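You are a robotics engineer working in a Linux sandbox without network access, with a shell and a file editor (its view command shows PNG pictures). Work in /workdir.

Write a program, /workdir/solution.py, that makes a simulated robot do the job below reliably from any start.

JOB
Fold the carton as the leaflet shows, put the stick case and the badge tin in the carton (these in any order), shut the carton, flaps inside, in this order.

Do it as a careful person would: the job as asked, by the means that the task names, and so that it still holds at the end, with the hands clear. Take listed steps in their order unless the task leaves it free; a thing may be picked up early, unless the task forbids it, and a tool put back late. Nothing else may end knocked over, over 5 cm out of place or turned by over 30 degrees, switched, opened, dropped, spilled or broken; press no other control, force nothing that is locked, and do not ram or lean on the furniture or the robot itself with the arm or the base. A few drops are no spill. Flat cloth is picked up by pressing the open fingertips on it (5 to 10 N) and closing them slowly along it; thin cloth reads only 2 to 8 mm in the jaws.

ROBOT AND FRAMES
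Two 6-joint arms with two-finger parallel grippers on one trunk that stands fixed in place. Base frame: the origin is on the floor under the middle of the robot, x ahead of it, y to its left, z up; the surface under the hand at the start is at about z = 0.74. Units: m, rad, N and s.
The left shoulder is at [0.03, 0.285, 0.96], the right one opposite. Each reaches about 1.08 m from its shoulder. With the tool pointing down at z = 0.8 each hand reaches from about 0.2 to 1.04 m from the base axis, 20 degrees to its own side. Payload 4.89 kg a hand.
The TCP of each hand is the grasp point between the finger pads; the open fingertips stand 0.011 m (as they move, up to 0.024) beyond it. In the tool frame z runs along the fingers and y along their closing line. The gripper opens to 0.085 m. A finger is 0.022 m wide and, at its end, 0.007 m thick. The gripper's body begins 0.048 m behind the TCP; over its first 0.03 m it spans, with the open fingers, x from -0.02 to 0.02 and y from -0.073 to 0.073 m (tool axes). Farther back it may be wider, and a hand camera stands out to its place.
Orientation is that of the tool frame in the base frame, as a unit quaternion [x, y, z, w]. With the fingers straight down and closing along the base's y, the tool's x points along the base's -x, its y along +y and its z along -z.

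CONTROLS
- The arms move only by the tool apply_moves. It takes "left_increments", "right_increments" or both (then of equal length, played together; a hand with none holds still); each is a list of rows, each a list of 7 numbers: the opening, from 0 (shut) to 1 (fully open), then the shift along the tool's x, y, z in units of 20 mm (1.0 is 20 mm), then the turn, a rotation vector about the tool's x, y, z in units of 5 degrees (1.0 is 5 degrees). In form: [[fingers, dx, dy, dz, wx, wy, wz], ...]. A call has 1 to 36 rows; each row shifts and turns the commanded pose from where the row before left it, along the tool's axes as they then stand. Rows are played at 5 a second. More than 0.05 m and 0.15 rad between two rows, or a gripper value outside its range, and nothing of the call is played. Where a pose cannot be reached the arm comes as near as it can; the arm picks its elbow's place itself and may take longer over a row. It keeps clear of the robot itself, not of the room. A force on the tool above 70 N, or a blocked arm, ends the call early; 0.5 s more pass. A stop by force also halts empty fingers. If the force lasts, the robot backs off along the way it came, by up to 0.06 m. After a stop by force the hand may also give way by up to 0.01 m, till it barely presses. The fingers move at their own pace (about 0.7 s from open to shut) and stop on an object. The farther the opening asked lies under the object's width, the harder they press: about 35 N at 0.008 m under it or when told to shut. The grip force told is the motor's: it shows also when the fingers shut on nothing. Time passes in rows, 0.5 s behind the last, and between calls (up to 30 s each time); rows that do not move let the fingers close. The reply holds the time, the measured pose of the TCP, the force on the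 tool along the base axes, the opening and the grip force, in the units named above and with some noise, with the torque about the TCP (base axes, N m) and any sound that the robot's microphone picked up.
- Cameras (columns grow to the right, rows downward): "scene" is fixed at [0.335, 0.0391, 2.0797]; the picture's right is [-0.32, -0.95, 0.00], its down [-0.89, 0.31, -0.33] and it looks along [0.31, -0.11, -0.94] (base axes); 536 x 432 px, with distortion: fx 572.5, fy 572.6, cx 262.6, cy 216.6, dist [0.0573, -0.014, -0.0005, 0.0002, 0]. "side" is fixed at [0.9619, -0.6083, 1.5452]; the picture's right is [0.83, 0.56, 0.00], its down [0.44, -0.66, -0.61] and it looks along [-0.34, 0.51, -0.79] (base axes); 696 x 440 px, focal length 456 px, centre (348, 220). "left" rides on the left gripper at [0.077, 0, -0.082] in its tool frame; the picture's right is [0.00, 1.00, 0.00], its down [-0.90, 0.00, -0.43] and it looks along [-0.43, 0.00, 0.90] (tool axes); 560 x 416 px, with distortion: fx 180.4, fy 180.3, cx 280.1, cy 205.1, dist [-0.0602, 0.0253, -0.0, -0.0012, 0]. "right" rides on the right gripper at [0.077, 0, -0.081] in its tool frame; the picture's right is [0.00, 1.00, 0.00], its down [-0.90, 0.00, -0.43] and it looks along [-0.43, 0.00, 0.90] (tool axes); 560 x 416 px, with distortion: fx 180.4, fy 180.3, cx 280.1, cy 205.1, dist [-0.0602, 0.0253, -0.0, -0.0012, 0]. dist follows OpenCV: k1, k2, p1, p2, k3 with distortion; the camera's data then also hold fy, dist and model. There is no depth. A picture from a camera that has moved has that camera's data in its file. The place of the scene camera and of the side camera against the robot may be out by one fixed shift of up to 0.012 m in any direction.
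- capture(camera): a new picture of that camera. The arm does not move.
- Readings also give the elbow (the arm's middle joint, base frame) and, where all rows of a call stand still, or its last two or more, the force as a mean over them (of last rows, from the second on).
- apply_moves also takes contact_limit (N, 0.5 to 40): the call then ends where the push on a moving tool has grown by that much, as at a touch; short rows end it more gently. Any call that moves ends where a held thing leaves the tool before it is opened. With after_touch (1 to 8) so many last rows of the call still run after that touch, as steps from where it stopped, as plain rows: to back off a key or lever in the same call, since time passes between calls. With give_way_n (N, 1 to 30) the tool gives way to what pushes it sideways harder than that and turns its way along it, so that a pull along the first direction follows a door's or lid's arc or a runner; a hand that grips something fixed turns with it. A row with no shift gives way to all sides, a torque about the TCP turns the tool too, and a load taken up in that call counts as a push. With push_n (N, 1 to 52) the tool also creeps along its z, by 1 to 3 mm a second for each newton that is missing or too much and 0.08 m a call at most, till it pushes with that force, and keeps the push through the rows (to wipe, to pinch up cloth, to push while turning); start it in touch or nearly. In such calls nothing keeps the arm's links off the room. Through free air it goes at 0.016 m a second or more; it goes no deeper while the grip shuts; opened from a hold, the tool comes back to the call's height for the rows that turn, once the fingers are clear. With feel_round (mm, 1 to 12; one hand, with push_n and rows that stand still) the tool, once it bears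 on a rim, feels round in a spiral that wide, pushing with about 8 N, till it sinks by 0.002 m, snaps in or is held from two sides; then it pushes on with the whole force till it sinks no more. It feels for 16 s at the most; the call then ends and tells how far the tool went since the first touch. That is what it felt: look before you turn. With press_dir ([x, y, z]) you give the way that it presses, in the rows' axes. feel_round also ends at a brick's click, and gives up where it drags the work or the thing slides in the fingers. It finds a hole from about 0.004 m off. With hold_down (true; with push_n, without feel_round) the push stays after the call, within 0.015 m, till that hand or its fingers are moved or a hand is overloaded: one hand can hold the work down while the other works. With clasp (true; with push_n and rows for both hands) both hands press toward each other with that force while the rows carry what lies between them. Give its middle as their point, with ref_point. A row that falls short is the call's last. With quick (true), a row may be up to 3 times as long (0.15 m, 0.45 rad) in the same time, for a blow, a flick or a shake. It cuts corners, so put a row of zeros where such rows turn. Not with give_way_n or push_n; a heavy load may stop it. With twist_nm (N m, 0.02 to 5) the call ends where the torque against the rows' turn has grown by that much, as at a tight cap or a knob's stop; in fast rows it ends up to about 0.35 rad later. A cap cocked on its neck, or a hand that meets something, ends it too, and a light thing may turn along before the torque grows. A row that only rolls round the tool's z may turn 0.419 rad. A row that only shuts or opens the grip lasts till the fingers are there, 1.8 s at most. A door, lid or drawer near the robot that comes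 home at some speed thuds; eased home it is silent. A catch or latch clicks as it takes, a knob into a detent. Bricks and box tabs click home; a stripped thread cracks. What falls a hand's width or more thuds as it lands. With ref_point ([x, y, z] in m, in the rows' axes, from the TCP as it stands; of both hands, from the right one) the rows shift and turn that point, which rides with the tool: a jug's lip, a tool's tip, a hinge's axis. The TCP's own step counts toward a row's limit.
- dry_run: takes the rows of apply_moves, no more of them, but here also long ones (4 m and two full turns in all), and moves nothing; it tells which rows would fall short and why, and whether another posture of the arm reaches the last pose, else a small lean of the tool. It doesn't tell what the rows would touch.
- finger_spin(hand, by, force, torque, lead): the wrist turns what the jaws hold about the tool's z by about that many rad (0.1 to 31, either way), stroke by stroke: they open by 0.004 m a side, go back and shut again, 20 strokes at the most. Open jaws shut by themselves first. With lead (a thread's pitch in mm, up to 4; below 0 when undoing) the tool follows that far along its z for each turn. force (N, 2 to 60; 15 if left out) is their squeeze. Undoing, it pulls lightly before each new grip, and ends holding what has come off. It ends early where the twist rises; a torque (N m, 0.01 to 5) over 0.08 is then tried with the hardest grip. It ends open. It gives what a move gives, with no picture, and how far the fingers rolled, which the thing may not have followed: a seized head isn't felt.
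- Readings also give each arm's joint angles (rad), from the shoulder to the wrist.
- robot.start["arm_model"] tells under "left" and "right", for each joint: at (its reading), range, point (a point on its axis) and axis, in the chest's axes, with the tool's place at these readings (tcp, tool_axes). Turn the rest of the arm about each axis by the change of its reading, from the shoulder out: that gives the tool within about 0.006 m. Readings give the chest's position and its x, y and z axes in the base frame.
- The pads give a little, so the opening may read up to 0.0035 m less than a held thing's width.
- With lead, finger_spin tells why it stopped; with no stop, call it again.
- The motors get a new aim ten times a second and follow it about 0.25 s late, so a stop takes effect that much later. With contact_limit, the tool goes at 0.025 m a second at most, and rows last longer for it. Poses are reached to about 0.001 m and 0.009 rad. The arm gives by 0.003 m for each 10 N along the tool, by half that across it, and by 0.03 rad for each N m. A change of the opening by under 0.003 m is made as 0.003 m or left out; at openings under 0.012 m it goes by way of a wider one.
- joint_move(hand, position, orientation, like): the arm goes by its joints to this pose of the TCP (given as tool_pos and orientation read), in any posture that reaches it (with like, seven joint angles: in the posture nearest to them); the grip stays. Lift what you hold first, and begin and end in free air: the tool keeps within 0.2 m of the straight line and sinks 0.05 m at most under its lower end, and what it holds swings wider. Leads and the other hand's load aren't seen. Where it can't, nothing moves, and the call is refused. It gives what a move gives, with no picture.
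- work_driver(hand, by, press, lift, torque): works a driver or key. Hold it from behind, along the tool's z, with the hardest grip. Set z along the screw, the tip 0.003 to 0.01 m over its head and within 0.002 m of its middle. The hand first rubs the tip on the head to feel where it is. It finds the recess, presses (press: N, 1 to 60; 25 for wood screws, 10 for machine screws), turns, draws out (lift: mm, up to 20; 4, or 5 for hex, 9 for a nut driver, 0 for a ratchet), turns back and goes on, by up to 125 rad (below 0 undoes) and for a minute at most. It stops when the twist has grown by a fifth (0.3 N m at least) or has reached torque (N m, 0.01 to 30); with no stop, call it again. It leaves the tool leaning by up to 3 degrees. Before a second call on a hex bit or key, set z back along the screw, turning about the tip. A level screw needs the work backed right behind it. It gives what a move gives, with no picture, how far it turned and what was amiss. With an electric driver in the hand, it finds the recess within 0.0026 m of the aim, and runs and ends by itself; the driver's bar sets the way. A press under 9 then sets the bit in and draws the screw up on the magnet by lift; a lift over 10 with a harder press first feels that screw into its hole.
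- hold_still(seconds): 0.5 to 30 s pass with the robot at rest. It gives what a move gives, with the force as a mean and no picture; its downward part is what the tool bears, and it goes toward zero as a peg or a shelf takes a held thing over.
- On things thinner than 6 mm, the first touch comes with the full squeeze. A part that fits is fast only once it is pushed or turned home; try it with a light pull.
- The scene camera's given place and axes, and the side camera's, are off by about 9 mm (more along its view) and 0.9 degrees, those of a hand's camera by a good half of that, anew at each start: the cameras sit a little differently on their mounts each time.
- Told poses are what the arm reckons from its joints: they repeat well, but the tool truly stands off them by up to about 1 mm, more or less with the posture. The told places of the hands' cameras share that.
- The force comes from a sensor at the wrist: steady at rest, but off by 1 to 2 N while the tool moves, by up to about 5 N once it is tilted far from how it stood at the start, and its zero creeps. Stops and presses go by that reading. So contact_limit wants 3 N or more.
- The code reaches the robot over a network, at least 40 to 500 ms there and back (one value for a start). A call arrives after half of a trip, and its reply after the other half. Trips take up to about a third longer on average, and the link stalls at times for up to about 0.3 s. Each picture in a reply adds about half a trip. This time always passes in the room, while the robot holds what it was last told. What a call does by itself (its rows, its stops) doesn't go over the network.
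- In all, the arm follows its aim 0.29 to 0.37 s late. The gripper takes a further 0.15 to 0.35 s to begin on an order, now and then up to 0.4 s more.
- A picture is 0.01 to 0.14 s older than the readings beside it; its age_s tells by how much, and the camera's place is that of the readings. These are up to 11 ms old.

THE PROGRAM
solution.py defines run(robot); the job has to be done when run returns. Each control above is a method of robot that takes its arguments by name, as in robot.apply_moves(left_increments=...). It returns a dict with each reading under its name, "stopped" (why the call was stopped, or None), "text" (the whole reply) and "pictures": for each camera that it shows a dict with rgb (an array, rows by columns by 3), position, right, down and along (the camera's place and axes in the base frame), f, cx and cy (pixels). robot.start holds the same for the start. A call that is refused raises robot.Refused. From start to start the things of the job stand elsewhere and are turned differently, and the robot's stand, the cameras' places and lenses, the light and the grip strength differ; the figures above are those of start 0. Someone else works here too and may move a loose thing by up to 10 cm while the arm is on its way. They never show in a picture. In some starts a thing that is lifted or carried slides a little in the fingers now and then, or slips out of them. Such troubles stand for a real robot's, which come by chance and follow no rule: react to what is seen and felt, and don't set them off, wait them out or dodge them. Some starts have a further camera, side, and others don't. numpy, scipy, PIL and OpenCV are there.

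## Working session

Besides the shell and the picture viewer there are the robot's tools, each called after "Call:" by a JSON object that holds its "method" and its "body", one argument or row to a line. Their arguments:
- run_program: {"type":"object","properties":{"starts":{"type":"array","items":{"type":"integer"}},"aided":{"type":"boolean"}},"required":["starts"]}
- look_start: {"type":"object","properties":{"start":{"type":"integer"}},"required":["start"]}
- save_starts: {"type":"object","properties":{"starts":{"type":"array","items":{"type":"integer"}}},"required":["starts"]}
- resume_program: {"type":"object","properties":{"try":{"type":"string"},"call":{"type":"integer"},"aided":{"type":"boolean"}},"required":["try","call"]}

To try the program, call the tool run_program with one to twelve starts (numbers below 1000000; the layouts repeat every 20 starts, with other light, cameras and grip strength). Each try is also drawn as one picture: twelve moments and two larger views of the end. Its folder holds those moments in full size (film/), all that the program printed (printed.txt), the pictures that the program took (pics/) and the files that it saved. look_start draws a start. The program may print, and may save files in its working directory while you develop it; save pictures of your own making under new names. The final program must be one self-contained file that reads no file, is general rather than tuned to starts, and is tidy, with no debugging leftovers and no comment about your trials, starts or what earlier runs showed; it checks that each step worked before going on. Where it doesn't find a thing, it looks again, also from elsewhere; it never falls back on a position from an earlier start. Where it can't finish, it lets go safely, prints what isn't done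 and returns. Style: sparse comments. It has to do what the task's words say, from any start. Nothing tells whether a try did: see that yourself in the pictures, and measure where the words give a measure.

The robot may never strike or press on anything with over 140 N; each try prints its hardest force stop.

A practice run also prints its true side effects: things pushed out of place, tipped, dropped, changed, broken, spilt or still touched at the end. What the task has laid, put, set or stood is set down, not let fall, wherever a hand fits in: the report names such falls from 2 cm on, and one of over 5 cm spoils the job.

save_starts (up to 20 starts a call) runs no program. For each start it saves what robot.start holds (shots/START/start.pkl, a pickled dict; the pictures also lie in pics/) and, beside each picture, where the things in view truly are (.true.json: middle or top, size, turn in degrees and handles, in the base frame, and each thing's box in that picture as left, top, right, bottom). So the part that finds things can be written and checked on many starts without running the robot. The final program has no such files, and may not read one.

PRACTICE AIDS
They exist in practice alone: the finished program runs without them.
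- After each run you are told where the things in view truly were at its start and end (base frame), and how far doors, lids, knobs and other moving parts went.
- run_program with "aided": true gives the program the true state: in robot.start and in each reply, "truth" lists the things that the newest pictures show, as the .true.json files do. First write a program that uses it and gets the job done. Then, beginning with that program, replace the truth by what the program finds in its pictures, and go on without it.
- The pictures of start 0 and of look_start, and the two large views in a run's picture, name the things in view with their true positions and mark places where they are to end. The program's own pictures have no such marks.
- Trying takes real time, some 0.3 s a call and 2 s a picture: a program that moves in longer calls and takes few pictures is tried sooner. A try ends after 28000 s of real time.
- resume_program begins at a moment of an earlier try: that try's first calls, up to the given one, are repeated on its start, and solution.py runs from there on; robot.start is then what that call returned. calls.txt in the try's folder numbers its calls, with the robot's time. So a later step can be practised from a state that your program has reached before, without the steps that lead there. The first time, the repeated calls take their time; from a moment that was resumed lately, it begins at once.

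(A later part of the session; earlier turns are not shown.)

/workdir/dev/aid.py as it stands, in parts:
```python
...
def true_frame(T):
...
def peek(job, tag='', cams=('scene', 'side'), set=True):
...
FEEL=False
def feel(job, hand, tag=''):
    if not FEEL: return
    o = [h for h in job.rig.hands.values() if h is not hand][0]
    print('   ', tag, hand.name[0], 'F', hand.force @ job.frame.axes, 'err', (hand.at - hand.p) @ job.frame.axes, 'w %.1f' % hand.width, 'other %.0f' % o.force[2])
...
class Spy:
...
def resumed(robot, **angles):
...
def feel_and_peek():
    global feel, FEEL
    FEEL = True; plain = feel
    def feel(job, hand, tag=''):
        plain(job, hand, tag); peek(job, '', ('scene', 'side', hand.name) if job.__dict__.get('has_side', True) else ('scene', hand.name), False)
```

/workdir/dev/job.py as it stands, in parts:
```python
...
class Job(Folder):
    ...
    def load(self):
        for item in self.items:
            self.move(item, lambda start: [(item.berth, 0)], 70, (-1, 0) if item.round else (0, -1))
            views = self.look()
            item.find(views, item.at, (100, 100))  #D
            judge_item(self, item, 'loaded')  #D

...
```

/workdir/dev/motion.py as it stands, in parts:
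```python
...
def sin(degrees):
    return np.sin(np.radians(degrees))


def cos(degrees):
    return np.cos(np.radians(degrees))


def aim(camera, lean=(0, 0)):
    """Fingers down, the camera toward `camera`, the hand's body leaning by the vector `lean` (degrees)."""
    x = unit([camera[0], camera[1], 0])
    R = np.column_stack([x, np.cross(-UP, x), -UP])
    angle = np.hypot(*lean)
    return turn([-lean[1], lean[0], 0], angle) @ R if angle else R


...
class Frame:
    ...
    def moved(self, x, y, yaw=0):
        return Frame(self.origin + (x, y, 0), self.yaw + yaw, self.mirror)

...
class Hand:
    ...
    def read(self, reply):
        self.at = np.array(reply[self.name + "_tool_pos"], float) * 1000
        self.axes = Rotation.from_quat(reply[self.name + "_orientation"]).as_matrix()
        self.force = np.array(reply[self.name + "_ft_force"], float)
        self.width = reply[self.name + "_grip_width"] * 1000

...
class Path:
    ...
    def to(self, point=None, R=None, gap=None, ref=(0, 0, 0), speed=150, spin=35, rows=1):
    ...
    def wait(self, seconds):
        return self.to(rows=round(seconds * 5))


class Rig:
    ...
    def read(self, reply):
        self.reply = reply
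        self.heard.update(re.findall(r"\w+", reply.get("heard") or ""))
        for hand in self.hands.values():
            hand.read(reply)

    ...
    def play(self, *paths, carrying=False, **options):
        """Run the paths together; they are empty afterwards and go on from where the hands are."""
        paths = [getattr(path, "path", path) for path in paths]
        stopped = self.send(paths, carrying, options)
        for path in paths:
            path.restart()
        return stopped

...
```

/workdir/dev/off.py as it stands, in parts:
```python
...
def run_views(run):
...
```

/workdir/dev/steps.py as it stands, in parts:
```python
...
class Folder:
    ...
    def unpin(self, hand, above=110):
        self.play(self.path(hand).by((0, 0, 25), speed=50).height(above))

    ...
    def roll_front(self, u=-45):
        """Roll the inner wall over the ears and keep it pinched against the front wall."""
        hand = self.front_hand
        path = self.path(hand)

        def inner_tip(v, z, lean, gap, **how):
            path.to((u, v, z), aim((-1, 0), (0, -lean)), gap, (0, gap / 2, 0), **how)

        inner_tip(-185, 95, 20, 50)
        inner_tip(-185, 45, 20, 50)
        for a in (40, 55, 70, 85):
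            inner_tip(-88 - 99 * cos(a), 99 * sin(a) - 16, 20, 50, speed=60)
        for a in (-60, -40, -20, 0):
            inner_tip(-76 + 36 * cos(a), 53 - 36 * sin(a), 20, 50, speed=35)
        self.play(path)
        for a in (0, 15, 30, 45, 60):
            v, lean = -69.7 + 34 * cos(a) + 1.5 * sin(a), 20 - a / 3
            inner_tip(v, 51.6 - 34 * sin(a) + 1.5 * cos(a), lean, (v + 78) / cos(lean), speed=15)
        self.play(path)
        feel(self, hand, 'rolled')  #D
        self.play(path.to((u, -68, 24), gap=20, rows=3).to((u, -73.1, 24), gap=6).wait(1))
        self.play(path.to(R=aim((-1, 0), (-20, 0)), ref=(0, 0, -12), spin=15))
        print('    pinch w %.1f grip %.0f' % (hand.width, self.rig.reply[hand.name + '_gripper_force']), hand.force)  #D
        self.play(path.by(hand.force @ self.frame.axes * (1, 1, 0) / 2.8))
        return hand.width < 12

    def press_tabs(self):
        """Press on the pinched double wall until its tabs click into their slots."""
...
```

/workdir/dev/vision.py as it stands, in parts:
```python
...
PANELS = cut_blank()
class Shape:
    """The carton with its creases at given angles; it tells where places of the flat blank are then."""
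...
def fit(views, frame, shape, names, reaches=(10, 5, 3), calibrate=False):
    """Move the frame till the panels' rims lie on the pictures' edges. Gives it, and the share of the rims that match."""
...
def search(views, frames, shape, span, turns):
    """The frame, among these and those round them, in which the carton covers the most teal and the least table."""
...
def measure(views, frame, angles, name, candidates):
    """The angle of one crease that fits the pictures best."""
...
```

```bash
cd /workdir && ls runs | tail -12 && cat runs/048_start0/printed.txt | head -80 && grep -n "" runs/048_start0/calls.txt | sed -n 100,200p | cut -c1-160
```

```text
040_start3
041_start18
041_start3
042_start3
043_start18
044_start18
045_start18
046_start18
047_start18
048_start0
048_start17
048_start4
[survey q 0.98 edge 514.0] t=4 #2 err [-5.6 -2.3  0.1] at [649. -96.] -7.2  
[stick case seek] score 0.66 err [-13.  17.   4.] 3
[badge tin seek] score 0.69 err [-9. -5.  4.] 
[look q 0.78] t=11 #4 err [-3.6 -1.7  0.3] at [649. -96.] -7.3  
[look q 0.79] t=20 #6 err [-4.1 -0.6  0.3] at [676. -94.] -1.4  
[calibrated q 0.97] t=37 #12 err [-1.  -0.5 -0.1] at [676. -94.] -1.4  
== fold_sides
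[look q 0.97] t=55 #13 err [-0.8 -0.9  0. ] at [676. -94.] -1.4  
[look q 1.01] t=90 #14 err [-0.8 -0.9 -0.1] at [677. -94.] -1.5 sl=87 efl=-13 ebl=-13 
[look q 1.01] t=102 #15 err [-0.9 -0.8  0. ] at [676. -95.] -1.8  
[look q 0.96] t=138 #16 err [ 0.3 -1.   0.3] at [675. -94.] -1.3 sr=85 efr=-7 
== fold_ears
[look q 1.07] t=174 #17 err [-0.6 -1.   0. ] at [676. -95.] -1.3 sl=83 sr=80 ebl=81 ebr=79 
[look q 0.96] t=183 #19 err [-2.  -0.2 -0.3] at [675. -95.] -1.4  
[look q 0.77] t=195 #20 err [-4.4  0.5  0.3] at [675. -95.] -1.5  
[look q 0.87] t=230 #21 err [-4.2  0.6  0.9] at [675. -94.] -1.5 efl=79 efr=80 
== fold_front
[look q 0.85] t=260 #22 err [-6.6  2.3  0.6] at [676. -94.] -1.6 sl=81 fw=50 
    pinch w 17.5 grip 30 [-7.7  7.1  7.6]
    press [-14.3   7.2  57.5] set()
[look q 0.80] t=303 #24 err [ 0.5 -0.4  0.2] at [676. -96.] -0.8 sl=87 efl=85 efr=83 fw=52 top=55 in=42 
== fold_lid
[look q 0.75] t=381 #26 err [ 0.2 -0.9  0.1] at [674. -98.] -0.7 flap=56 wl=94 
[look q 0.75] t=427 #28 err [ 1.8 -1.3  0.8] at [673. -98.] -0.3 wr=93 
== fold_back
[badge tin close] score 0.79 err [ 1. -1.  4.] 
    grip w 50.9 34 N
[look q 0.70] t=453 #31 err [ 0.7 -1.2  0.4] at [673. -98.] -0.3  
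[look q 0.57] t=502 #33 err [ -1.9 -22.8   0.3] at [672. -99.] 0.0 sl=84 efl=82 efr=80 bw=40 wl=90 
== load
[stick case close] score 0.81 err [ 0. -1.  4.] 0
    grip w 39.9 35 N
[look q 0.63] t=530 #36 err [-7.5 -6.5  0.4] at [663. -94.] -2.8  
[stick case loaded] score 0.76 err [ 0.9 11.1  1. ] 1
[badge tin close] score 0.71 err [-5.8  0.1  4. ] 
    grip w 50.9 34 N
[look q 0.66] t=554 #39 err [ -6.3 -22.    2. ] at [663. -94.] -2.8 fw=50 top=54 
[badge tin loaded] score 0.67 err [4.7 5.8 1. ] 
== shut
[free] t=580 efl=86 efr=86 ebl=90 ebr=90 fw=44 top=55 bw=90 lid=58 flap=54 | at [ 663.  -103.7] -3.0 tilt 0
[nudged] t=590 efr=88 fw=53 top=67 in=49 bw=86 lid=76 flap=99 | at [664.  -95.3] -3.0 tilt 0
[look q 0.56] t=610 #43 err [ -2.3 -27.   -0.8] at [663. -99.] -2.2 sl=87 sr=84 efl=84 efr=82 fw=45 top=55 in=42 bw=51 lid=52 flap=38 
100:100 243.1 s apply_moves
101:101 249.4 s apply_moves
102:102 253.1 s hold_still
103:103 255.5 s apply_moves
104:104 259.1 s apply_moves
105:105 260.3 s hold_still
106:106 260.6 s capture
107:107 267.1 s apply_moves
108:108 271.7 s apply_moves
109:109 272.9 s apply_moves
110:110 275.5 s apply_moves
111:111 277.8 s apply_moves
112:112 278.8 s apply_moves
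113:113 280.9 s apply_moves
114:114 282.3 s apply_moves
115:115 285.5 s apply_moves
116:116 286.5 s apply_moves
117:117 287.5 s apply_moves
118:118 288.5 s apply_moves
119:119 289.5 s apply_moves
120:120 290.5 s apply_moves
121:121 291.5 s apply_moves
122:122 292.5 s apply_moves
123:123 294.5 s apply_moves
124:124 296.3 s apply_moves
125:125 298.3 s apply_moves
126:126 302.2 s apply_moves
127:127 303.4 s hold_still
128:128 303.6 s capture
129:129 303.9 s capture
130:130 310.5 s apply_moves
131:131 312.4 s apply_moves
132:132 313.4 s apply_moves
133:133 318.2 s apply_moves
134:134 319.9 s apply_moves
135:135 321.5 s apply_moves
136:136 322.7 s apply_moves
137:137 323.9 s apply_moves
138:138 324.9 s apply_moves
139:139 327.0 s apply_moves
140:140 330.4 s apply_moves
141:141 333.1 s hold_still
142:142 336.0 s apply_moves
143:143 337.3 s apply_moves
144:144 341.5 s apply_moves
145:145 343.3 s apply_moves
146:146 344.6 s apply_moves
147:147 349.4 s apply_moves
148:148 351.0 s apply_moves
149:149 352.6 s apply_moves
150:150 353.9 s apply_moves
151:151 355.1 s apply_moves
152:152 357.1 s apply_moves
153:153 361.6 s apply_moves
154:154 368.3 s hold_still
155:155 372.2 s apply_moves
156:156 373.8 s apply_moves
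157:157 376.0 s apply_moves
158:158 379.8 s apply_moves
159:159 381.1 s hold_still
160:160 381.3 s capture
161:161 381.6 s capture
162:162 387.4 s apply_moves
163:163 389.2 s apply_moves
164:164 390.8 s apply_moves
165:165 394.2 s apply_moves
166:166 396.6 s apply_moves
167:167 398.2 s apply_moves
168:168 399.5 s apply_moves
169:169 400.7 s apply_moves
170:170 401.9 s apply_moves
171:171 403.9 s apply_moves
172:172 408.3 s apply_moves
173:173 415.1 s hold_still
174:174 417.9 s apply_moves
175:175 419.4 s apply_moves
176:176 421.0 s apply_moves
177:177 425.7 s apply_moves
178:178 426.9 s hold_still
179:179 427.1 s capture
180:180 427.5 s capture
181:181 430.8 s apply_moves
182:182 432.0 s hold_still
183:183 432.2 s capture
184:184 433.8 s apply_moves
185:185 435.5 s apply_moves
186:186 438.1 s apply_moves
187:187 443.3 s apply_moves
188:188 444.9 s apply_moves
189:189 448.5 s apply_moves
190:190 451.4 s apply_moves
191:191 452.6 s hold_still
192:192 452.8 s capture
193:193 453.2 s capture
194:194 458.9 s apply_moves
195:195 460.6 s apply_moves
196:196 461.6 s apply_moves
197:197 469.2 s apply_moves
198:198 475.7 s apply_moves
199:199 486.4 s hold_still
200:200 492.5 s apply_moves
```

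View /workdir/start0/pics/000_scene.png

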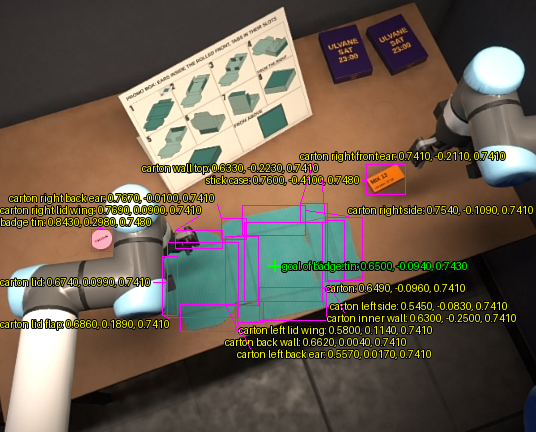

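```bash
cd /workdir && cat > dev/y5.py <<'EOF'
def run(robot):
    global FEEL
    j=self=resumed(robot); j.has_side=False; feel_and_peek(); F,L=j.front_hand,j.lid_hand
    hand = self.front_hand
    path = self.path(hand)
    U=-45
    def inner_tip(v, z, lean, gap, **how):
        path.to((U, v, z), aim((-1, 0), (0, -lean)), gap, (0, gap / 2, 0), **how)
    inner_tip(-185, 95, 20, 50)
    inner_tip(-185, 45, 20, 50)
    for a in (40, 55, 70, 85):
        inner_tip(-88 - 99 * cos(a), 99 * sin(a) - 16, 20, 50, speed=60)
    for a in (-60, -40, -20, 0):
        inner_tip(-76 + 44 * cos(a), 55 - 44 * sin(a), 20, 52, speed=35)
    self.play(path); feel(j,hand,'level')
    for a in (15,30,45,60,70,80,90):
        r=np.interp(a,(0,30,90),(40,39,25))
        v, z = -70.5 + r * cos(a) + 1.5 * sin(a), 53 - r * sin(a) + 1.5 * cos(a)
        lean = max(20 - 20 * a / 60,0)
        inner_tip(v, z, lean, (v + 78) / cos(lean), speed=15)
        if a>=45: self.play(path); feel(j,hand,a)
    self.play(path.to(gap=6).wait(1)); feel(j,hand,'pinch %.0f'%j.rig.reply[hand.name+'_gripper_force'])
    self.play(path.to(R=aim((-1,0),(-20,0)),ref=(0,0,-12),spin=15)); feel(j,hand,'lean')
    j.unpin(L)
    print(j.press_tabs()); peek(j,'end',('scene','left','right'))
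EOF
./mk y5.py
```

```text
(no output)
```

Call:
{"method": "resume_program", "body": {
  "try": "048_start0",
  "call": 105,
  "aided": true
}}

```text
start 0: the program ran to its end; ended at 303 s after 38 calls; force stops 0; side effects: none; picture: runs/049_start0/film.png
truly, at the start (base frame, m): carton middle [0.649, -0.096, 0.741], turned -7.0 degrees; stick case middle [0.76, -0.41, 0.748], turned -81.0 degrees; carton inside top [0.65, -0.094, 0.743], turned -7.0 degrees; badge tin middle [0.843, 0.298, 0.748], turned 98.0 degrees; carton lid flap middle [0.686, 0.189, 0.741], turned to 0.0 degrees (shut 90.0, open 0.0); carton lid middle [0.674, 0.099, 0.741], turned to 0.0 degrees (shut 90.0, open 0.0); carton left lid wing middle [0.58, 0.114, 0.741], turned to 0.0 degrees (shut 90.0, open 0.0); carton right lid wing middle [0.769, 0.09, 0.741], turned to 0.0 degrees (shut 90.0, open 0.0); carton back wall middle [0.662, 0.004, 0.741], turned to -0.0 degrees (shut 90.0, open 0.0); carton left back ear middle [0.557, 0.017, 0.741], turned to 0.0 degrees (shut 90.0, open 0.0); carton right back ear middle [0.767, -0.01, 0.741], turned to 0.0 degrees (shut 90.0, open 0.0); carton left side middle [0.545, -0.083, 0.741], turned to -0.0 degrees (shut 90.0, open 0.0); carton right side middle [0.754, -0.109, 0.741], turned to -0.0 degrees (shut 90.0, open 0.0); carton inner wall middle [0.63, -0.25, 0.741], turned to 0.0 degrees (shut 90.0, open 0.0); carton wall top middle [0.633, -0.223, 0.741], turned to -0.0 degrees (shut 90.0, open 0.0); carton right front ear middle [0.741, -0.211, 0.741], turned to -0.0 degrees (shut 90.0, open 0.0)
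truly, at the end (base frame, m): carton middle [0.679, -0.096, 0.742], turned -2.0 degrees; stick case middle [0.76, -0.41, 0.748], turned -81.0 degrees; carton inside top [0.679, -0.094, 0.743], turned -2.0 degrees; badge tin middle [0.843, 0.298, 0.748], turned 98.0 degrees; carton wall top middle [0.677, -0.169, 0.789], turned to 90.8 degrees (shut 90.0, open 0.0); carton left front ear middle [0.625, -0.167, 0.766], turned to 89.6 degrees (shut 90.0, open 0.0); carton inner wall middle [0.677, -0.165, 0.766], turned to 88.3 degrees (shut 90.0, open 0.0); carton front wall middle [0.677, -0.172, 0.766], turned to 89.4 degrees (shut 90.0, open 0.0); carton right front ear middle [0.73, -0.17, 0.766], turned to 89.6 degrees (shut 90.0, open 0.0); carton left side middle [0.597, -0.093, 0.766], turned to 89.5 degrees (shut 90.0, open 0.0); carton right side middle [0.761, -0.098, 0.766], turned to 89.5 degrees (shut 90.0, open 0.0); carton left back ear middle [0.626, -0.017, 0.766], turned to 81.2 degrees (shut 90.0, open 0.0); carton right back ear middle [0.737, -0.019, 0.766], turned to 78.6 degrees (shut 90.0, open 0.0); carton back wall middle [0.682, 0.005, 0.742], turned to -0.1 degrees (shut 90.0, open 0.0); carton lid middle [0.685, 0.101, 0.741], turned to 0.1 degrees (shut 90.0, open 0.0); carton left lid wing middle [0.59, 0.106, 0.742], turned to 0.0 degrees (shut 90.0, open 0.0)
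truly, parts that move: carton lid flap turns from 90 (shut) to 0 (open) degrees: 0 at the start, 0 to 0 on the way, 0 at the end; carton lid turns from 90 (shut) to 0 (open) degrees: 0 at the start, -0.4 to 0.1 on the way, 0.1 at the end; carton left lid wing turns from 90 (shut) to 0 (open) degrees: 0 at the start, 0 to 0.1 on the way, 0 at the end; carton right lid wing turns from 90 (shut) to 0 (open) degrees: 0 at the start, 0 to 0.2 on the way, 0.2 at the end; carton back wall turns from 90 (shut) to 0 (open) degrees: -0 at the start, -1.3 to 0.3 on the way, -0.1 at the end; carton left back ear turns from 90 (shut) to 0 (open) degrees: 0 at the start, -27.9 to 139 on the way, 81.2 at the end; carton right back ear turns from 90 (shut) to 0 (open) degrees: 0 at the start, -18.4 to 134.6 on the way, 78.6 at the end; carton left side turns from 90 (shut) to 0 (open) degrees: -0 at the start, -0 to 146.7 on the way, 89.5 at the end
[resumed] t=260 sl=81 sr=79 efl=79 efr=80 ebl=81 ebr=79 fw=50 top=1 in=1 | at [675.8 -94. ] -1.5 tilt 0
    level r F [-0.7 -2.   5.7] err [ 0.7 -1.2  2.7] w 53.2 other 38
[] t=269 sr=81 efl=107 efr=107 fw=93 top=48 in=33 | at [675.8 -94. ] -1.5 tilt 0
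    45 r F [-9.6  6.8 35.6] err [ 0.7  3.2 16. ] w 38.0 other 36
[] t=273 sl=85 sr=85 efl=92 efr=92 fw=90 top=44 in=89 | at [675.8 -94.1] -1.5 tilt 0
    60 r F [-0.8  1.5  3.2] err [0.7 0.1 1.1] w 27.0 other 38
[] t=275 efl=89 efr=89 in=102 | at [675.8 -94.3] -1.5 tilt 0
    70 r F [2.2 2.4 1.3] err [1.1 0.2 0.4] w 20.9 other 38
[] t=277 sl=86 sr=86 in=111 | at [675.8 -94.3] -1.5 tilt 0
    80 r F [1.3 4.5 0.1] err [ 0.8  0.4 -0.6] w 14.8 other 38
[] t=280 top=46 in=120 | at [675.8 -94.3] -1.5 tilt 0
    90 r F [ 3.1  5.1 -2.7] err [ 0.9  1.2 -2.2] w 11.0 other 38
[] t=282 sl=88 sr=88 top=52 in=122 | at [675.8 -94.3] -1.5 tilt 0
    pinch 10 r F [ 1.2  4.  -2.5] err [ 0.7  0.4 -2.3] w 9.1 other 38
[] t=285 top=58 in=121 | at [675.8 -94.3] -1.5 tilt 0
    lean r F [-5.7  2.3 -1.7] err [-1.7  0.2 -1.6] w 9.1 other 37
[] t=288 top=60 | at [675.8 -94.3] -1.5 tilt 0
    HEARD {'heard': 'click, click'}
    press [-8.5  5.5 35.4] {'click'}
SHORT left [-2.  -0.2 -4.5] [-0.5 -0.2 -0.2]
True
[end] t=301 sl=90 sr=90 top=91 in=88 | at [679.2 -95.6] -1.7 tilt 0
```

```bash
cd /workdir && cat > dev/y5.py <<'EOF'
def run(robot):
    global FEEL
    j=self=resumed(robot); j.has_side=False; feel_and_peek(); F,L=j.front_hand,j.lid_hand
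    hand = self.front_hand
    path = self.path(hand)
    U=-45
    def tip(v, z, lean, gap, back=0, **how):
        path.to((U, v, z), aim((-1, 0), (0, -lean)), gap, (0, gap / 2 + back, 0), **how)
    tip(-180, 95, 20, 50)
    tip(-180, 45, 20, 50)
    for a in (35, 50, 65, 80):
        tip(-78 - 95 * cos(a), 95 * sin(a), 20, 50, 7, speed=60)
    for a in (-80, -60, -40, -20):
        tip(-75 + 39 * cos(a) + 1.5 * sin(a), 55 - 39 * sin(a) + 1.5 * cos(a), 20, 50, 7, speed=35)
        self.play(path); feel(j,hand,a)
    for a in (-10,0,15,30,45,60,70,80,90):
        r=np.interp(a,(0,30,90),(32,32,24))
        v, z = -71 + r * cos(a) + 1.5 * sin(a), 53.5 - r * sin(a) + 1.5 * cos(a)
        lean = np.interp(a,(0,60),(20,0))
        tip(v, z, lean, (v + 78) / cos(lean), speed=15)
        self.play(path); feel(j,hand,a)
    self.play(path.to(gap=6).wait(1)); feel(j,hand,'pinch %.0f'%j.rig.reply[hand.name+'_gripper_force'])
    self.play(path.to(R=aim((-1,0),(-20,0)),ref=(0,0,-12),spin=15)); feel(j,hand,'lean')
    j.unpin(L)
    print(j.press_tabs()); peek(j,'end',('scene','left','right'))
EOF
./mk y5.py
```

```text
(no output)
```

Call:
{"method": "resume_program", "body": {
  "try": "048_start0",
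  "call": 105,
  "aided": true
}}

```text
start 0: the program ran to its end; ended at 314 s after 59 calls; force stops 0; side effects: none; picture: runs/050_start0/film.png
truly, at the start (base frame, m): carton middle [0.649, -0.096, 0.741], turned -7.0 degrees; stick case middle [0.76, -0.41, 0.748], turned -81.0 degrees; carton inside top [0.65, -0.094, 0.743], turned -7.0 degrees; badge tin middle [0.843, 0.298, 0.748], turned 98.0 degrees; carton lid flap middle [0.686, 0.189, 0.741], turned to 0.0 degrees (shut 90.0, open 0.0); carton lid middle [0.674, 0.099, 0.741], turned to 0.0 degrees (shut 90.0, open 0.0); carton left lid wing middle [0.58, 0.114, 0.741], turned to 0.0 degrees (shut 90.0, open 0.0); carton right lid wing middle [0.769, 0.09, 0.741], turned to 0.0 degrees (shut 90.0, open 0.0); carton back wall middle [0.662, 0.004, 0.741], turned to -0.0 degrees (shut 90.0, open 0.0); carton left back ear middle [0.557, 0.017, 0.741], turned to 0.0 degrees (shut 90.0, open 0.0); carton right back ear middle [0.767, -0.01, 0.741], turned to 0.0 degrees (shut 90.0, open 0.0); carton left side middle [0.545, -0.083, 0.741], turned to -0.0 degrees (shut 90.0, open 0.0); carton right side middle [0.754, -0.109, 0.741], turned to -0.0 degrees (shut 90.0, open 0.0); carton inner wall middle [0.63, -0.25, 0.741], turned to 0.0 degrees (shut 90.0, open 0.0); carton wall top middle [0.633, -0.223, 0.741], turned to -0.0 degrees (shut 90.0, open 0.0); carton right front ear middle [0.741, -0.211, 0.741], turned to -0.0 degrees (shut 90.0, open 0.0)
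truly, at the end (base frame, m): carton middle [0.679, -0.095, 0.742], turned -2.0 degrees; stick case middle [0.76, -0.41, 0.748], turned -81.0 degrees; carton inside top [0.679, -0.094, 0.743], turned -2.0 degrees; badge tin middle [0.843, 0.298, 0.748], turned 98.0 degrees; carton wall top middle [0.677, -0.169, 0.789], turned to 90.8 degrees (shut 90.0, open 0.0); carton left front ear middle [0.625, -0.167, 0.766], turned to 89.6 degrees (shut 90.0, open 0.0); carton inner wall middle [0.677, -0.165, 0.766], turned to 88.4 degrees (shut 90.0, open 0.0); carton front wall middle [0.677, -0.172, 0.766], turned to 89.4 degrees (shut 90.0, open 0.0); carton right front ear middle [0.73, -0.17, 0.766], turned to 89.6 degrees (shut 90.0, open 0.0); carton left side middle [0.598, -0.093, 0.766], turned to 89.5 degrees (shut 90.0, open 0.0); carton right side middle [0.761, -0.098, 0.766], turned to 89.5 degrees (shut 90.0, open 0.0); carton left back ear middle [0.627, -0.016, 0.766], turned to 81.2 degrees (shut 90.0, open 0.0); carton right back ear middle [0.737, -0.018, 0.766], turned to 78.6 degrees (shut 90.0, open 0.0); carton back wall middle [0.682, 0.005, 0.742], turned to -0.1 degrees (shut 90.0, open 0.0); carton lid middle [0.685, 0.101, 0.741], turned to 0.1 degrees (shut 90.0, open 0.0); carton left lid wing middle [0.59, 0.107, 0.742], turned to 0.0 degrees (shut 90.0, open 0.0)
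truly, parts that move: carton lid flap turns from 90 (shut) to 0 (open) degrees: 0 at the start, 0 to 0 on the way, 0 at the end; carton lid turns from 90 (shut) to 0 (open) degrees: 0 at the start, -0.3 to 0.1 on the way, 0.1 at the end; carton left lid wing turns from 90 (shut) to 0 (open) degrees: 0 at the start, 0 to 0 on the way, 0 at the end; carton right lid wing turns from 90 (shut) to 0 (open) degrees: 0 at the start, 0 to 0.2 on the way, 0.2 at the end; carton back wall turns from 90 (shut) to 0 (open) degrees: -0 at the start, -1.3 to 0.2 on the way, -0.1 at the end; carton left back ear turns from 90 (shut) to 0 (open) degrees: 0 at the start, 0 to 81.2 on the way, 81.2 at the end; carton right back ear turns from 90 (shut) to 0 (open) degrees: 0 at the start, 0 to 78.6 on the way, 78.6 at the end; carton left side turns from 90 (shut) to 0 (open) degrees: -0 at the start, -0 to 89.5 on the way, 89.5 at the end
[resumed] t=260 sl=81 sr=79 efl=79 efr=80 ebl=81 ebr=79 fw=50 top=1 in=1 | at [675.8 -94. ] -1.5 tilt 0
    -80 r F [-0.8 -1.9 -1.6] err [ 0.3 -0.2 -0.6] w 49.8 other 38
[] t=267 efl=91 efr=91 fw=91 top=6 in=5 | at [675.8 -94. ] -1.5 tilt 0
    -60 r F [ 1.4 -2.7 -0.6] err [ 0.3 -0.5  0.1] w 49.8 other 38
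[] t=269 efl=98 efr=97 fw=92 top=13 in=11 | at [675.8 -94. ] -1.5 tilt 0
    -40 r F [-0.1 -2.3  2.4] err [ 0.5 -0.9  1.2] w 50.2 other 38
[] t=271 efl=106 efr=104 fw=93 top=25 in=13 | at [675.8 -94. ] -1.5 tilt 0
    -20 r F [ 1.7 -0.7  2.5] err [0.4 0.  1.3] w 50.5 other 38
[] t=273 efl=105 top=45 | at [675.8 -94. ] -1.5 tilt 0
    -10 r F [-0.4 -2.5  6. ] err [ 0.5 -0.8  2.4] w 42.2 other 38
[] t=275 efr=106 top=53 in=16 | at [675.8 -94. ] -1.5 tilt 0
    0 r F [ 0.3 -1.7  7.3] err [ 0.2 -0.4  3.2] w 42.6 other 38
[] t=277 sr=82 efl=107 in=24 | at [675.8 -94. ] -1.5 tilt 0
    15 r F [-3.1 -0.7 10.3] err [ 0.5 -0.2  4.5] w 40.7 other 37
[] t=279 sl=84 sr=84 efl=105 fw=92 top=50 in=43 | at [675.8 -94. ] -1.5 tilt 0
    30 r F [-4.   2.5 16.7] err [0.6 1.  7.6] w 38.0 other 38
[] t=282 sl=85 sr=85 efl=100 efr=100 top=40 in=67 | at [675.8 -94.1] -1.5 tilt 0
    45 r F [-0.6  1.3  4. ] err [ 0.5 -0.4  1.6] w 30.0 other 38
[] t=284 efl=91 efr=91 fw=89 top=56 in=74 | at [675.8 -94.3] -1.5 tilt 0
    60 r F [0.9 0.4 2.8] err [ 0.6 -0.5  1.1] w 22.8 other 38
[] t=287 sl=86 sr=86 top=53 in=93 | at [675.8 -94.3] -1.5 tilt 0
    70 r F [1.2 0.  2.8] err [0.8 0.1 1. ] w 18.6 other 38
[] t=289 efl=90 efr=90 in=102 | at [675.8 -94.3] -1.5 tilt 0
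    80 r F [-0.5  3.5  3.3] err [0.7 0.7 0.3] w 14.4 other 38
[] t=291 in=112 | at [675.8 -94.3] -1.5 tilt 0
    90 r F [ 2.9  5.7 -0.4] err [ 0.7  1.1 -0.9] w 10.3 other 38
[] t=294 sl=88 sr=88 fw=90 top=54 in=121 | at [675.8 -94.3] -1.5 tilt 0
    pinch 13 r F [ 1.5  3.1 -0.6] err [ 0.7  0.6 -0.9] w 9.5 other 38
[] t=296 top=57 | at [675.8 -94.3] -1.5 tilt 0
    lean r F [-6.7  2.2 -0.4] err [-1.6  0.3 -1.6] w 9.1 other 38
[] t=299 top=60 | at [675.8 -94.3] -1.5 tilt 0
    HEARD {'heard': 'click, click'}
    press [-8.2  5.5 34.8] {'click'}
SHORT left [-1.7  0.  -4.2] [-0.4  0.2 -0.1]
True
[end] t=313 sl=90 sr=90 top=91 in=88 | at [679.4 -95.4] -1.7 tilt 0
```

```bash
cd /workdir
python3 - <<'EOF'
import re
s=open('dev/steps.py').read()
a=s.index("        def inner_tip(v, z, lean, gap, **how):"); b=s.index("        self.play(path.to(R=aim((-1, 0), (-20, 0))")
s=s[:a]+'''        def tip(v, z, lean=20, gap=50, back=7, **how):
            path.to((u, v, z), aim((-1, 0), (0, -lean)), gap, (0, gap / 2 + back, 0), **how)

        tip(-180, 95)
        tip(-180, 45)
        for a in (35, 50, 65, 80):
            tip(-78 - 95 * cos(a), 95 * sin(a), speed=60)
        for a in (-80, -60, -40, -20):
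            tip(-75 + 39 * cos(a) + 1.5 * sin(a), 55 - 39 * sin(a) + 1.5 * cos(a), speed=35)
        self.play(path)
        # The finger slides toward the crease, which lifts the tabs clear of the floor.
        for a in (0, 15, 30, 45, 60, 70, 80, 90):
            r, lean = np.interp(a, (0, 30, 90), (30, 32, 24)), np.interp(a, (0, 60), (20, 0))
            v = -71 + r * cos(a) + 1.5 * sin(a)
            tip(v, 53.5 - r * sin(a) + 1.5 * cos(a), lean, (v + 78) / cos(lean), 0, speed=10)
        self.play(path.to(gap=6).wait(1))
        feel(self, hand, 'rolled')  #D
'''+s[b:]
open('dev/steps.py','w').write(s)
EOF
cat >> dev/off.py <<'EOF'
def true_angles(T,mirror,A=None):
    A=dict(A or {})
    for n, key in {'front wall': 'front', 'wall top': 'top', 'inner wall': 'inner', 'back wall': 'back', 'lid': 'lid', 'lid flap': 'flap'}.items():
        if 'carton '+n in T: A[key]=T['carton '+n]['now']
    for s, w in ((-1, 'left'), (1, 'right')):
        for n, key in {'side': 'side', 'front ear': 'front ear', 'back ear': 'back ear', 'lid wing': 'wing'}.items():
            if 'carton %s %s'%(w,n) in T: A[key, s*mirror]=T['carton %s %s'%(w,n)]['now']
    return A
def groups(V):
    G=[]
    for i,v in enumerate(V):
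        if v is None: continue
        if G and G[-1][-1][1].truth is v.truth: G[-1].append((i,v))
        else: G.append([(i,v)])
    return G
def nm(k): return k if isinstance(k,str) else k[0].replace(' ','')[:6]+'-+'[k[1]>0]
EOF
cat > dev/t1.py <<'EOF'
exec(open('/workdir/dev/off.py').read())
for run,ncal in (('048_start17',None),('048_start4',None),('048_start0',None)):
    V,cams=run_views(run)
    txt=open(f'runs/{run}/printed.txt').read(); n=int(re.search(r'calibrated.*#(\d+)',txt).group(1))
    f=true_frame(V[n-1].truth); f,q=fit(V[n-6:n],f,Shape({}),PANELS,(10,5,3,3),calibrate=True)
    A={}
    print(run)
    for g in groups(V):
        T=g[0][1].truth
        if g[0][0]<n or 'carton' not in T: continue
        t=true_frame(T); A=true_angles(T,t.mirror,A); views=[v for _,v in g]
        fr=t.moved(*(f.origin-true_frame(V[n-1].truth).origin)[:2])
        out=[]
        t0=time.time()
        for k in A:
            if abs(A[k])>20 and k not in('top',):
                m=measure(views,fr,A,k,np.arange(-20,141,4))
                out.append('%s %.0f%+.0f'%(nm(k),A[k],m-A[k]))
        print(g[0][0],''.join(v.name[0] for v in views),' '.join(out),'%.1fs'%(time.time()-t0))
EOF
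python3 dev/t1.py
```

```text
048_start17
13 l  0.0s
14 l side- 87+1 0.0s
15 l side- 87+1 0.0s
16 l side- 87+1 side+ 86+2 0.1s
17 l side- 82+2 side+ 83+1 backea+ 79-3 backea- 81-5 0.2s
18 rl side- 82+2 side+ 83+1 backea+ 79+1 backea- 81-1 0.4s
20 r side- 82+2 side+ 83+5 backea+ 79+41 backea- 81-1 0.2s
21 r side- 82+2 fronte- 80-0 side+ 82+38 fronte+ 80-0 backea+ 79+37 backea- 81-1 0.3s
22 r front 50-2 side- 81-1 fronte- 80-0 side+ 81+19 fronte+ 80-0 backea+ 79+41 backea- 81-1 0.4s
23 rl front 89-1 inner 88-4 side- 90-2 fronte- 90-102 side+ 81+11 fronte+ 90+30 backea+ 79+1 backea- 81-1 0.9s
25 rl front 89-1 inner 89-5 flap 55+1 side- 89-1 fronte- 90-102 wing- 96+0 side+ 81+11 fronte+ 90+30 backea+ 79+1 backea- 81-1 1.3s
27 rl front 89+3 inner 89-13 flap 55+1 side- 89-1 fronte- 90-98 wing- 96+0 side+ 81+11 fronte+ 90+30 backea+ 79+1 backea- 81-1 wing+ 93+3 1.5s
29 l front 89-109 inner 89-109 flap 55-3 side- 89-109 fronte- 90-110 wing- 96-116 side+ 89-109 fronte+ 90-110 backea+ 79-99 backea- 81-101 wing+ 93+3 0.7s
30 rl front 89+3 inner 89-5 flap 55+1 side- 89-1 fronte- 90-98 wing- 96+0 side+ 89+3 fronte+ 90-2 backea+ 79+1 backea- 81-1 wing+ 93+3 1.5s
32 rl front 90+2 inner 98-30 back 39-3 flap 55-3 side- 89-1 fronte- 90+2 wing- 89-1 side+ 89+3 fronte+ 90-2 backea+ 79+5 backea- 81+3 wing+ 93+3 1.7s
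34 r front 90+38 inner 98+10 back 39-59 flap 55-75 side- 89-109 fronte- 90-110 wing- 89-109 side+ 89+3 fronte+ 90+14 backea+ 84-104 backea- 84-104 wing+ 93-113 0.8s
35 rl front 90+2 inner 98-50 back 39-3 flap 55-3 side- 89-1 fronte- 90+26 wing- 89-1 side+ 89+3 fronte+ 90-2 backea+ 84-0 backea- 84-0 wing+ 93+3 1.7s
37 r front 90+2 inner 98-66 back 39-3 flap 55-75 side- 89-109 fronte- 90-110 wing- 89-109 side+ 89-1 fronte+ 90-10 backea+ 84-0 backea- 84-104 wing+ 93+3 0.9s
38 rl front 90+2 inner 98-26 back 39-3 flap 55-3 side- 89-1 fronte- 90+26 wing- 89-1 side+ 89+3 fronte+ 90+50 backea+ 84-0 backea- 84-0 wing+ 93+3 1.7s
42 rl front 90+2 inner 99-27 back 39+49 lid 95+45 flap 85+39 side- 90-2 fronte- 90+2 wing- 89+35 side+ 90+18 fronte+ 90+46 backea+ 84+20 backea- 90-26 wing+ 93+35 1.7s
048_start4
17 r  0.0s
18 r side- 87+1 0.0s
19 r side- 87+1 0.0s
20 r side+ 85+3 side- 87+1 0.1s
21 r side+ 81+3 side- 83+1 backea- 81-5 backea+ 79-3 0.2s
22 lr side+ 81+3 side- 83+1 backea- 81-1 backea+ 79-3 0.4s
24 l side+ 81+11 side- 83+1 backea- 81-1 backea+ 79+41 0.2s
25 l side+ 81+19 side- 83+1 fronte- 80+0 backea- 81-1 backea+ 79+45 0.2s
26 l front 41-1 side+ 74+18 side- 81+3 fronte- 80+0 backea- 81-1 backea+ 79+41 0.4s
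27 lr front 52-0 inner 52+0 side+ 74-6 side- 87+1 fronte- 85+3 backea- 80-0 backea+ 79-3 0.8s
29 lr front 51+1 inner 52+0 flap 56+0 side+ 74-6 side- 87+1 fronte- 85+11 wing- 94-10 backea- 80-0 backea+ 79-3 1.2s
31 lr front 51+1 inner 52+0 flap 56+0 side+ 74-2 wing+ 93-1 side- 87+1 fronte- 85+7 wing- 94-10 backea- 80-0 backea+ 79-3 1.4s
33 r front 51-71 inner 52-72 flap 56-4 side+ 67+9 wing+ 93+3 side- 87-107 fronte- 85-105 wing- 94-6 backea- 80-100 backea+ 78+42 0.7s
34 lr front 51+5 inner 52+8 flap 56-4 side+ 67+5 wing+ 93+43 side- 87+1 fronte- 85+15 wing- 94+2 backea- 80-4 backea+ 79-3 1.4s
36 lr front 51+1 inner 52+0 flap 56+48 side+ 67+5 wing+ 93-37 side- 83+1 fronte- 82+2 wing- 90-6 backea- 81-1 backea+ 79+1 1.4s
38 l front 51-3 inner 52-72 back 40+0 flap 56-76 side+ 67+1 wing+ 93-1 side- 83-103 fronte- 82-102 wing- 90-110 backea- 81-101 backea+ 79+1 1.0s
39 lr front 51+1 inner 52+0 back 40+0 flap 56-4 side+ 68+4 wing+ 93+3 side- 83+1 fronte- 82+2 wing- 90-2 backea- 81-1 backea+ 79+1 1.6s
41 l front 51-47 inner 52-72 back 40-60 flap 56-76 side+ 68+48 wing+ 93-113 side- 83-103 fronte- 82-102 wing- 90-110 backea- 81-101 backea+ 79-99 0.8s
42 lr front 48+0 inner 51+1 back 40+0 flap 56-4 side+ 68+4 wing+ 93+3 side- 83+1 fronte- 81-1 wing- 90-2 backea- 81-1 backea+ 79+1 1.6s
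46 lr front 37+3 inner 46+2 back 40+48 lid 75+45 flap 62+38 side+ 86-2 fronte+ -21+1 wing+ 92+36 side- 89-1 fronte- 84+4 wing- 90+30 backea- 81-17 backea+ 93-25 1.9s
048_start0
12 l  0.0s
13 l side- 87+1 0.0s
14 l side- 87+1 0.0s
15 l side- 87+1 side+ 85+3 0.1s
16 l side- 83+1 side+ 80-0 backea- 81-1 backea+ 79+1 0.2s
17 rl side- 83+1 side+ 80+4 backea- 81-1 backea+ 79-3 0.4s
19 r side- 83+1 side+ 80+4 backea- 81-1 backea+ 79+41 0.2s
20 r side- 83+1 fronte- 79+1 side+ 81+39 fronte+ 80+0 backea- 81-1 backea+ 79+41 0.3s
21 r front 50+2 side- 81-1 fronte- 79+1 side+ 79+33 fronte+ 80+0 backea- 81-1 backea+ 79+41 0.4s
22 rl front 52+4 inner 42+6 side- 87+1 fronte- 85+7 side+ 79+9 fronte+ 83-3 backea- 81-1 backea+ 79+1 1.0s
24 rl front 52+4 inner 42+6 flap 56+0 side- 87+1 fronte- 85+11 wing- 94+2 side+ 79+9 fronte+ 83-7 backea- 81-1 backea+ 79+1 1.4s
26 rl front 52+4 inner 42+6 flap 56+0 side- 87+1 fronte- 85+11 wing- 94-6 side+ 79+9 fronte+ 83-7 wing+ 93-1 backea- 81-1 backea+ 79+1 1.6s
28 l front 52-72 inner 42-62 flap 56+0 side- 87-107 fronte- 85-105 wing- 94-114 side+ 85-105 fronte+ 83-103 wing+ 93-1 backea- 81-101 backea+ 78-98 0.9s
29 rl front 52+4 inner 42+6 flap 56+0 side- 87+1 fronte- 85+11 wing- 94+2 side+ 85+3 fronte+ 83-7 wing+ 93-1 backea- 81-1 backea+ 78-2 1.7s
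31 rl front 52+0 inner 42+2 back 40-0 flap 56+0 side- 84+0 fronte- 82-10 wing- 90-2 side+ 80+4 fronte+ 80-12 wing+ 93+3 backea- 81-1 backea+ 78+2 1.8s
33 r front 52-72 inner 42-62 back 40-60 flap 56-76 side- 84-104 fronte- 82-102 wing- 90-110 side+ 80-100 fronte+ 80-100 wing+ 93-113 backea- 81-101 backea+ 79-99 0.9s
34 rl front 52-0 inner 42+2 back 39+1 flap 56+0 side- 83+1 fronte- 82-6 wing- 90-2 side+ 80-0 fronte+ 80-8 wing+ 93+3 backea- 81-1 backea+ 79+1 1.8s
36 r front 52-0 inner 42+2 back 39-3 flap 56-76 side- 83-103 fronte- 82-102 wing- 90-110 side+ 80-0 fronte+ 80+0 wing+ 93-1 backea- 81-101 backea+ 79-3 1.0s
37 rl front 50+2 inner 41-1 back 39+1 flap 56+0 side- 83+1 fronte- 82-6 wing- 90-2 side+ 80-0 fronte+ 80-8 wing+ 93+3 backea- 81-1 backea+ 79+1 1.7s
41 rl front 45+3 inner 42+14 back 51+1 lid 52+0 flap 38+2 side- 87+1 fronte- 84+28 wing- 90+2 side+ 84+4 fronte+ 82+58 wing+ 92-0 backea- 81+3 backea+ 79-3 1.8s
```

```bash
cd /workdir && cat runs/048_start17/printed.txt | sed -n 8,60p; python3 - <<'EOF'
exec(open('/workdir/dev/off.py').read())
log=pickle.load(open('runs/048_start17/log.pkl','rb'))
for i,l in enumerate(log):
    T=l['truth']
    if i>21: print(i,l['camera'],[ (n[7:],T[n]['now']) for n in ('carton front wall','carton wall top','carton inner wall') if n in T])
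print(log[-1]['truth'].keys()); print(log[-1]['truth']['carton']); print(log[24]['truth']['carton inner wall'])
EOF
```

```text
[calibrated q 0.98] t=65 #13 err [ 0.2  0.  -0.2] at [528. -19.] -0.8  
== fold_sides
[look q 1.02] t=85 #14 err [ 0.9  0.2 -0. ] at [528. -19.] -0.8  
[look q 0.98] t=120 #15 err [ 0.3  0.1 -0.1] at [529. -19.] -1.1 sl=87 efl=-13 ebl=-13 
[look q 0.98] t=133 #16 err [ 0.1  0.4 -0.1] at [528. -19.] -1.2  
[look q 1.02] t=171 #17 err [-0.2  0.2 -0.2] at [527. -19.] -0.8 sr=86 efr=-12 
== fold_ears
[look q 1.03] t=207 #18 err [ 0.2  0.1 -0.1] at [528. -19.] -0.7 sl=82 sr=83 ebl=81 ebr=79 
[look q 1.00] t=217 #20 err [-1.2  0.3 -0.5] at [527. -19.] -0.8  
[look q 0.76] t=229 #21 err [-1.7  0.6 -0.1] at [527. -19.] -0.8  
[look q 1.16] t=265 #22 err [-1.5  1.   0.2] at [527. -19.] -1.1 efl=80 efr=80 
== fold_front
[look q 0.87] t=297 #23 err [-4.8  3.   0.2] at [528. -19.] -1.0 sr=81 fw=50 top=3 
    pinch w 9.3 grip 13 [-6.5  0.4  0.7]
    HEARD {'heard': 'click, click'}
    press [-9.   4.5 32.8] {'click'}
[look q 0.96] t=335 #25 err [ 0.5  0.6 -0. ] at [529. -19.] -1.3 sl=90 efl=90 efr=90 fw=89 top=91 in=88 
== fold_lid
[look q 0.96] t=415 #27 err [ 0.9  0.9 -0.2] at [527. -20.] -1.3 flap=55 wl=96 
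    CLEAR 6 at row 17/24
[look q 0.96] t=459 #29 err [ 0.3  0.9 -0. ] at [527. -21.] -1.0 wr=93 
== fold_back
[badge tin close] score 0.83 err [1. 1. 4.] 
    grip w 51.2 20 N
[look q 0.96] t=489 #32 err [ 0.7  1.  -0. ] at [527. -21.] -1.0  
[look q 0.96] t=537 #34 err [1.  2.5 0.3] at [526. -21.] -0.8 sr=89 top=80 in=98 bw=39 wl=89 
== load
[stick case close] score 0.75 err [1.3 0.8 4. ] -1
    grip w 40.3 21 N
[look q 0.98] t=564 #37 err [0.9 2.7 0.3] at [526. -21.] -0.8  
[stick case loaded] score 0.78 err [1.  4.8 1. ] -1
[badge tin close] score 0.81 err [-0.3  1.   4. ] 
    grip w 51.2 21 N
[look q 0.94] t=589 #40 err [0.9 2.1 0.4] at [526. -21.] -0.8  
[badge tin loaded] score 0.65 err [4.2 5.9 1. ] 
== shut
[free] t=617 ebl=90 ebr=90 bw=90 lid=59 | at [526.  -25.7] -0.8 tilt 0
[nudged] t=627 bw=86 lid=78 flap=100 | at [526.  -22.7] -0.8 tilt 0
[look q 0.84] t=646 #44 err [-0.5  1.1  0.2] at [526. -25.] -1.0 lid=95 flap=85 
22 right [('front wall', 49.5), ('wall top', 2.8), ('inner wall', 1.4)]
23 right [('front wall', 89.4), ('wall top', 90.6), ('inner wall', 88.5)]
24 left [('front wall', 89.4), ('wall top', 90.6), ('inner wall', 88.5)]
25 right [('front wall', 89.4), ('wall top', 90.5), ('inner wall', 88.7)]
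26 left [('front wall', 89.4), ('wall top', 90.5), ('inner wall', 88.7)]
27 right [('front wall', 89.4), ('wall top', 90.4), ('inner wall', 88.7)]
28 left [('front wall', 89.4), ('wall top', 90.4), ('inner wall', 88.7)]
29 left [('front wall', 89.4), ('wall top', 90.4), ('inner wall', 88.7)]
30 right [('front wall', 89.4), ('wall top', 90.4), ('inner wall', 88.7)]
31 left [('front wall', 89.4), ('wall top', 90.4), ('inner wall', 88.7)]
32 right [('front wall', 89.5), ('wall top', 80.5), ('inner wall', 98.5)]
33 left [('front wall', 89.5), ('wall top', 80.5), ('inner wall', 98.5)]
34 right [('front wall', 89.5), ('wall top', 80.5), ('inner wall', 98.5)]
35 right [('front wall', 89.5), ('wall top', 80.5), ('inner wall', 98.5)]
36 left [('front wall', 89.5), ('wall top', 80.5), ('inner wall', 98.5)]
37 right [('front wall', 89.5), ('wall top', 80.5), ('inner wall', 98.5)]
38 right [('front wall', 89.5), ('wall top', 80.5), ('inner wall', 98.5)]
39 left [('front wall', 89.5), ('wall top', 80.5), ('inner wall', 98.5)]
40 scene [('front wall', 89.5), ('wall top', 80.5), ('inner wall', 98.5)]
41 scene [('front wall', 89.5), ('wall top', 80.5), ('inner wall', 98.6)]
42 right [('front wall', 89.5), ('wall top', 80.5), ('inner wall', 98.6)]
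43 left [('front wall', 89.5), ('wall top', 80.5), ('inner wall', 98.6)]
dict_keys(['carton', 'stick case', 'carton inside', 'badge tin', 'carton wall top', 'carton front wall', 'carton inner wall', 'carton left front ear', 'carton lid flap', 'carton right front ear', 'carton lid', 'carton left side', 'carton left lid wing', 'carton right lid wing', 'carton right side', 'carton left back ear'])
{'name': 'carton', 'centre': [0.526, -0.025, 0.741], 'size': [0.163, 0.153, 0.003], 'yaw': -1.0, 'tilt': 0, 'foot_top_z': [0.74, 0.743]}
{'name': 'carton inner wall', 'centre': [0.527, -0.089, 0.766], 'handles': [[0.527, -0.088, 0.75]], 'moves': 'turns', 'axis': [-1.0, 0.02, 0.0], 'pivot': [0.527, -0.089, 0.789], 'now': 88.5, 'shut_open': [90.0, 0.0]}
```

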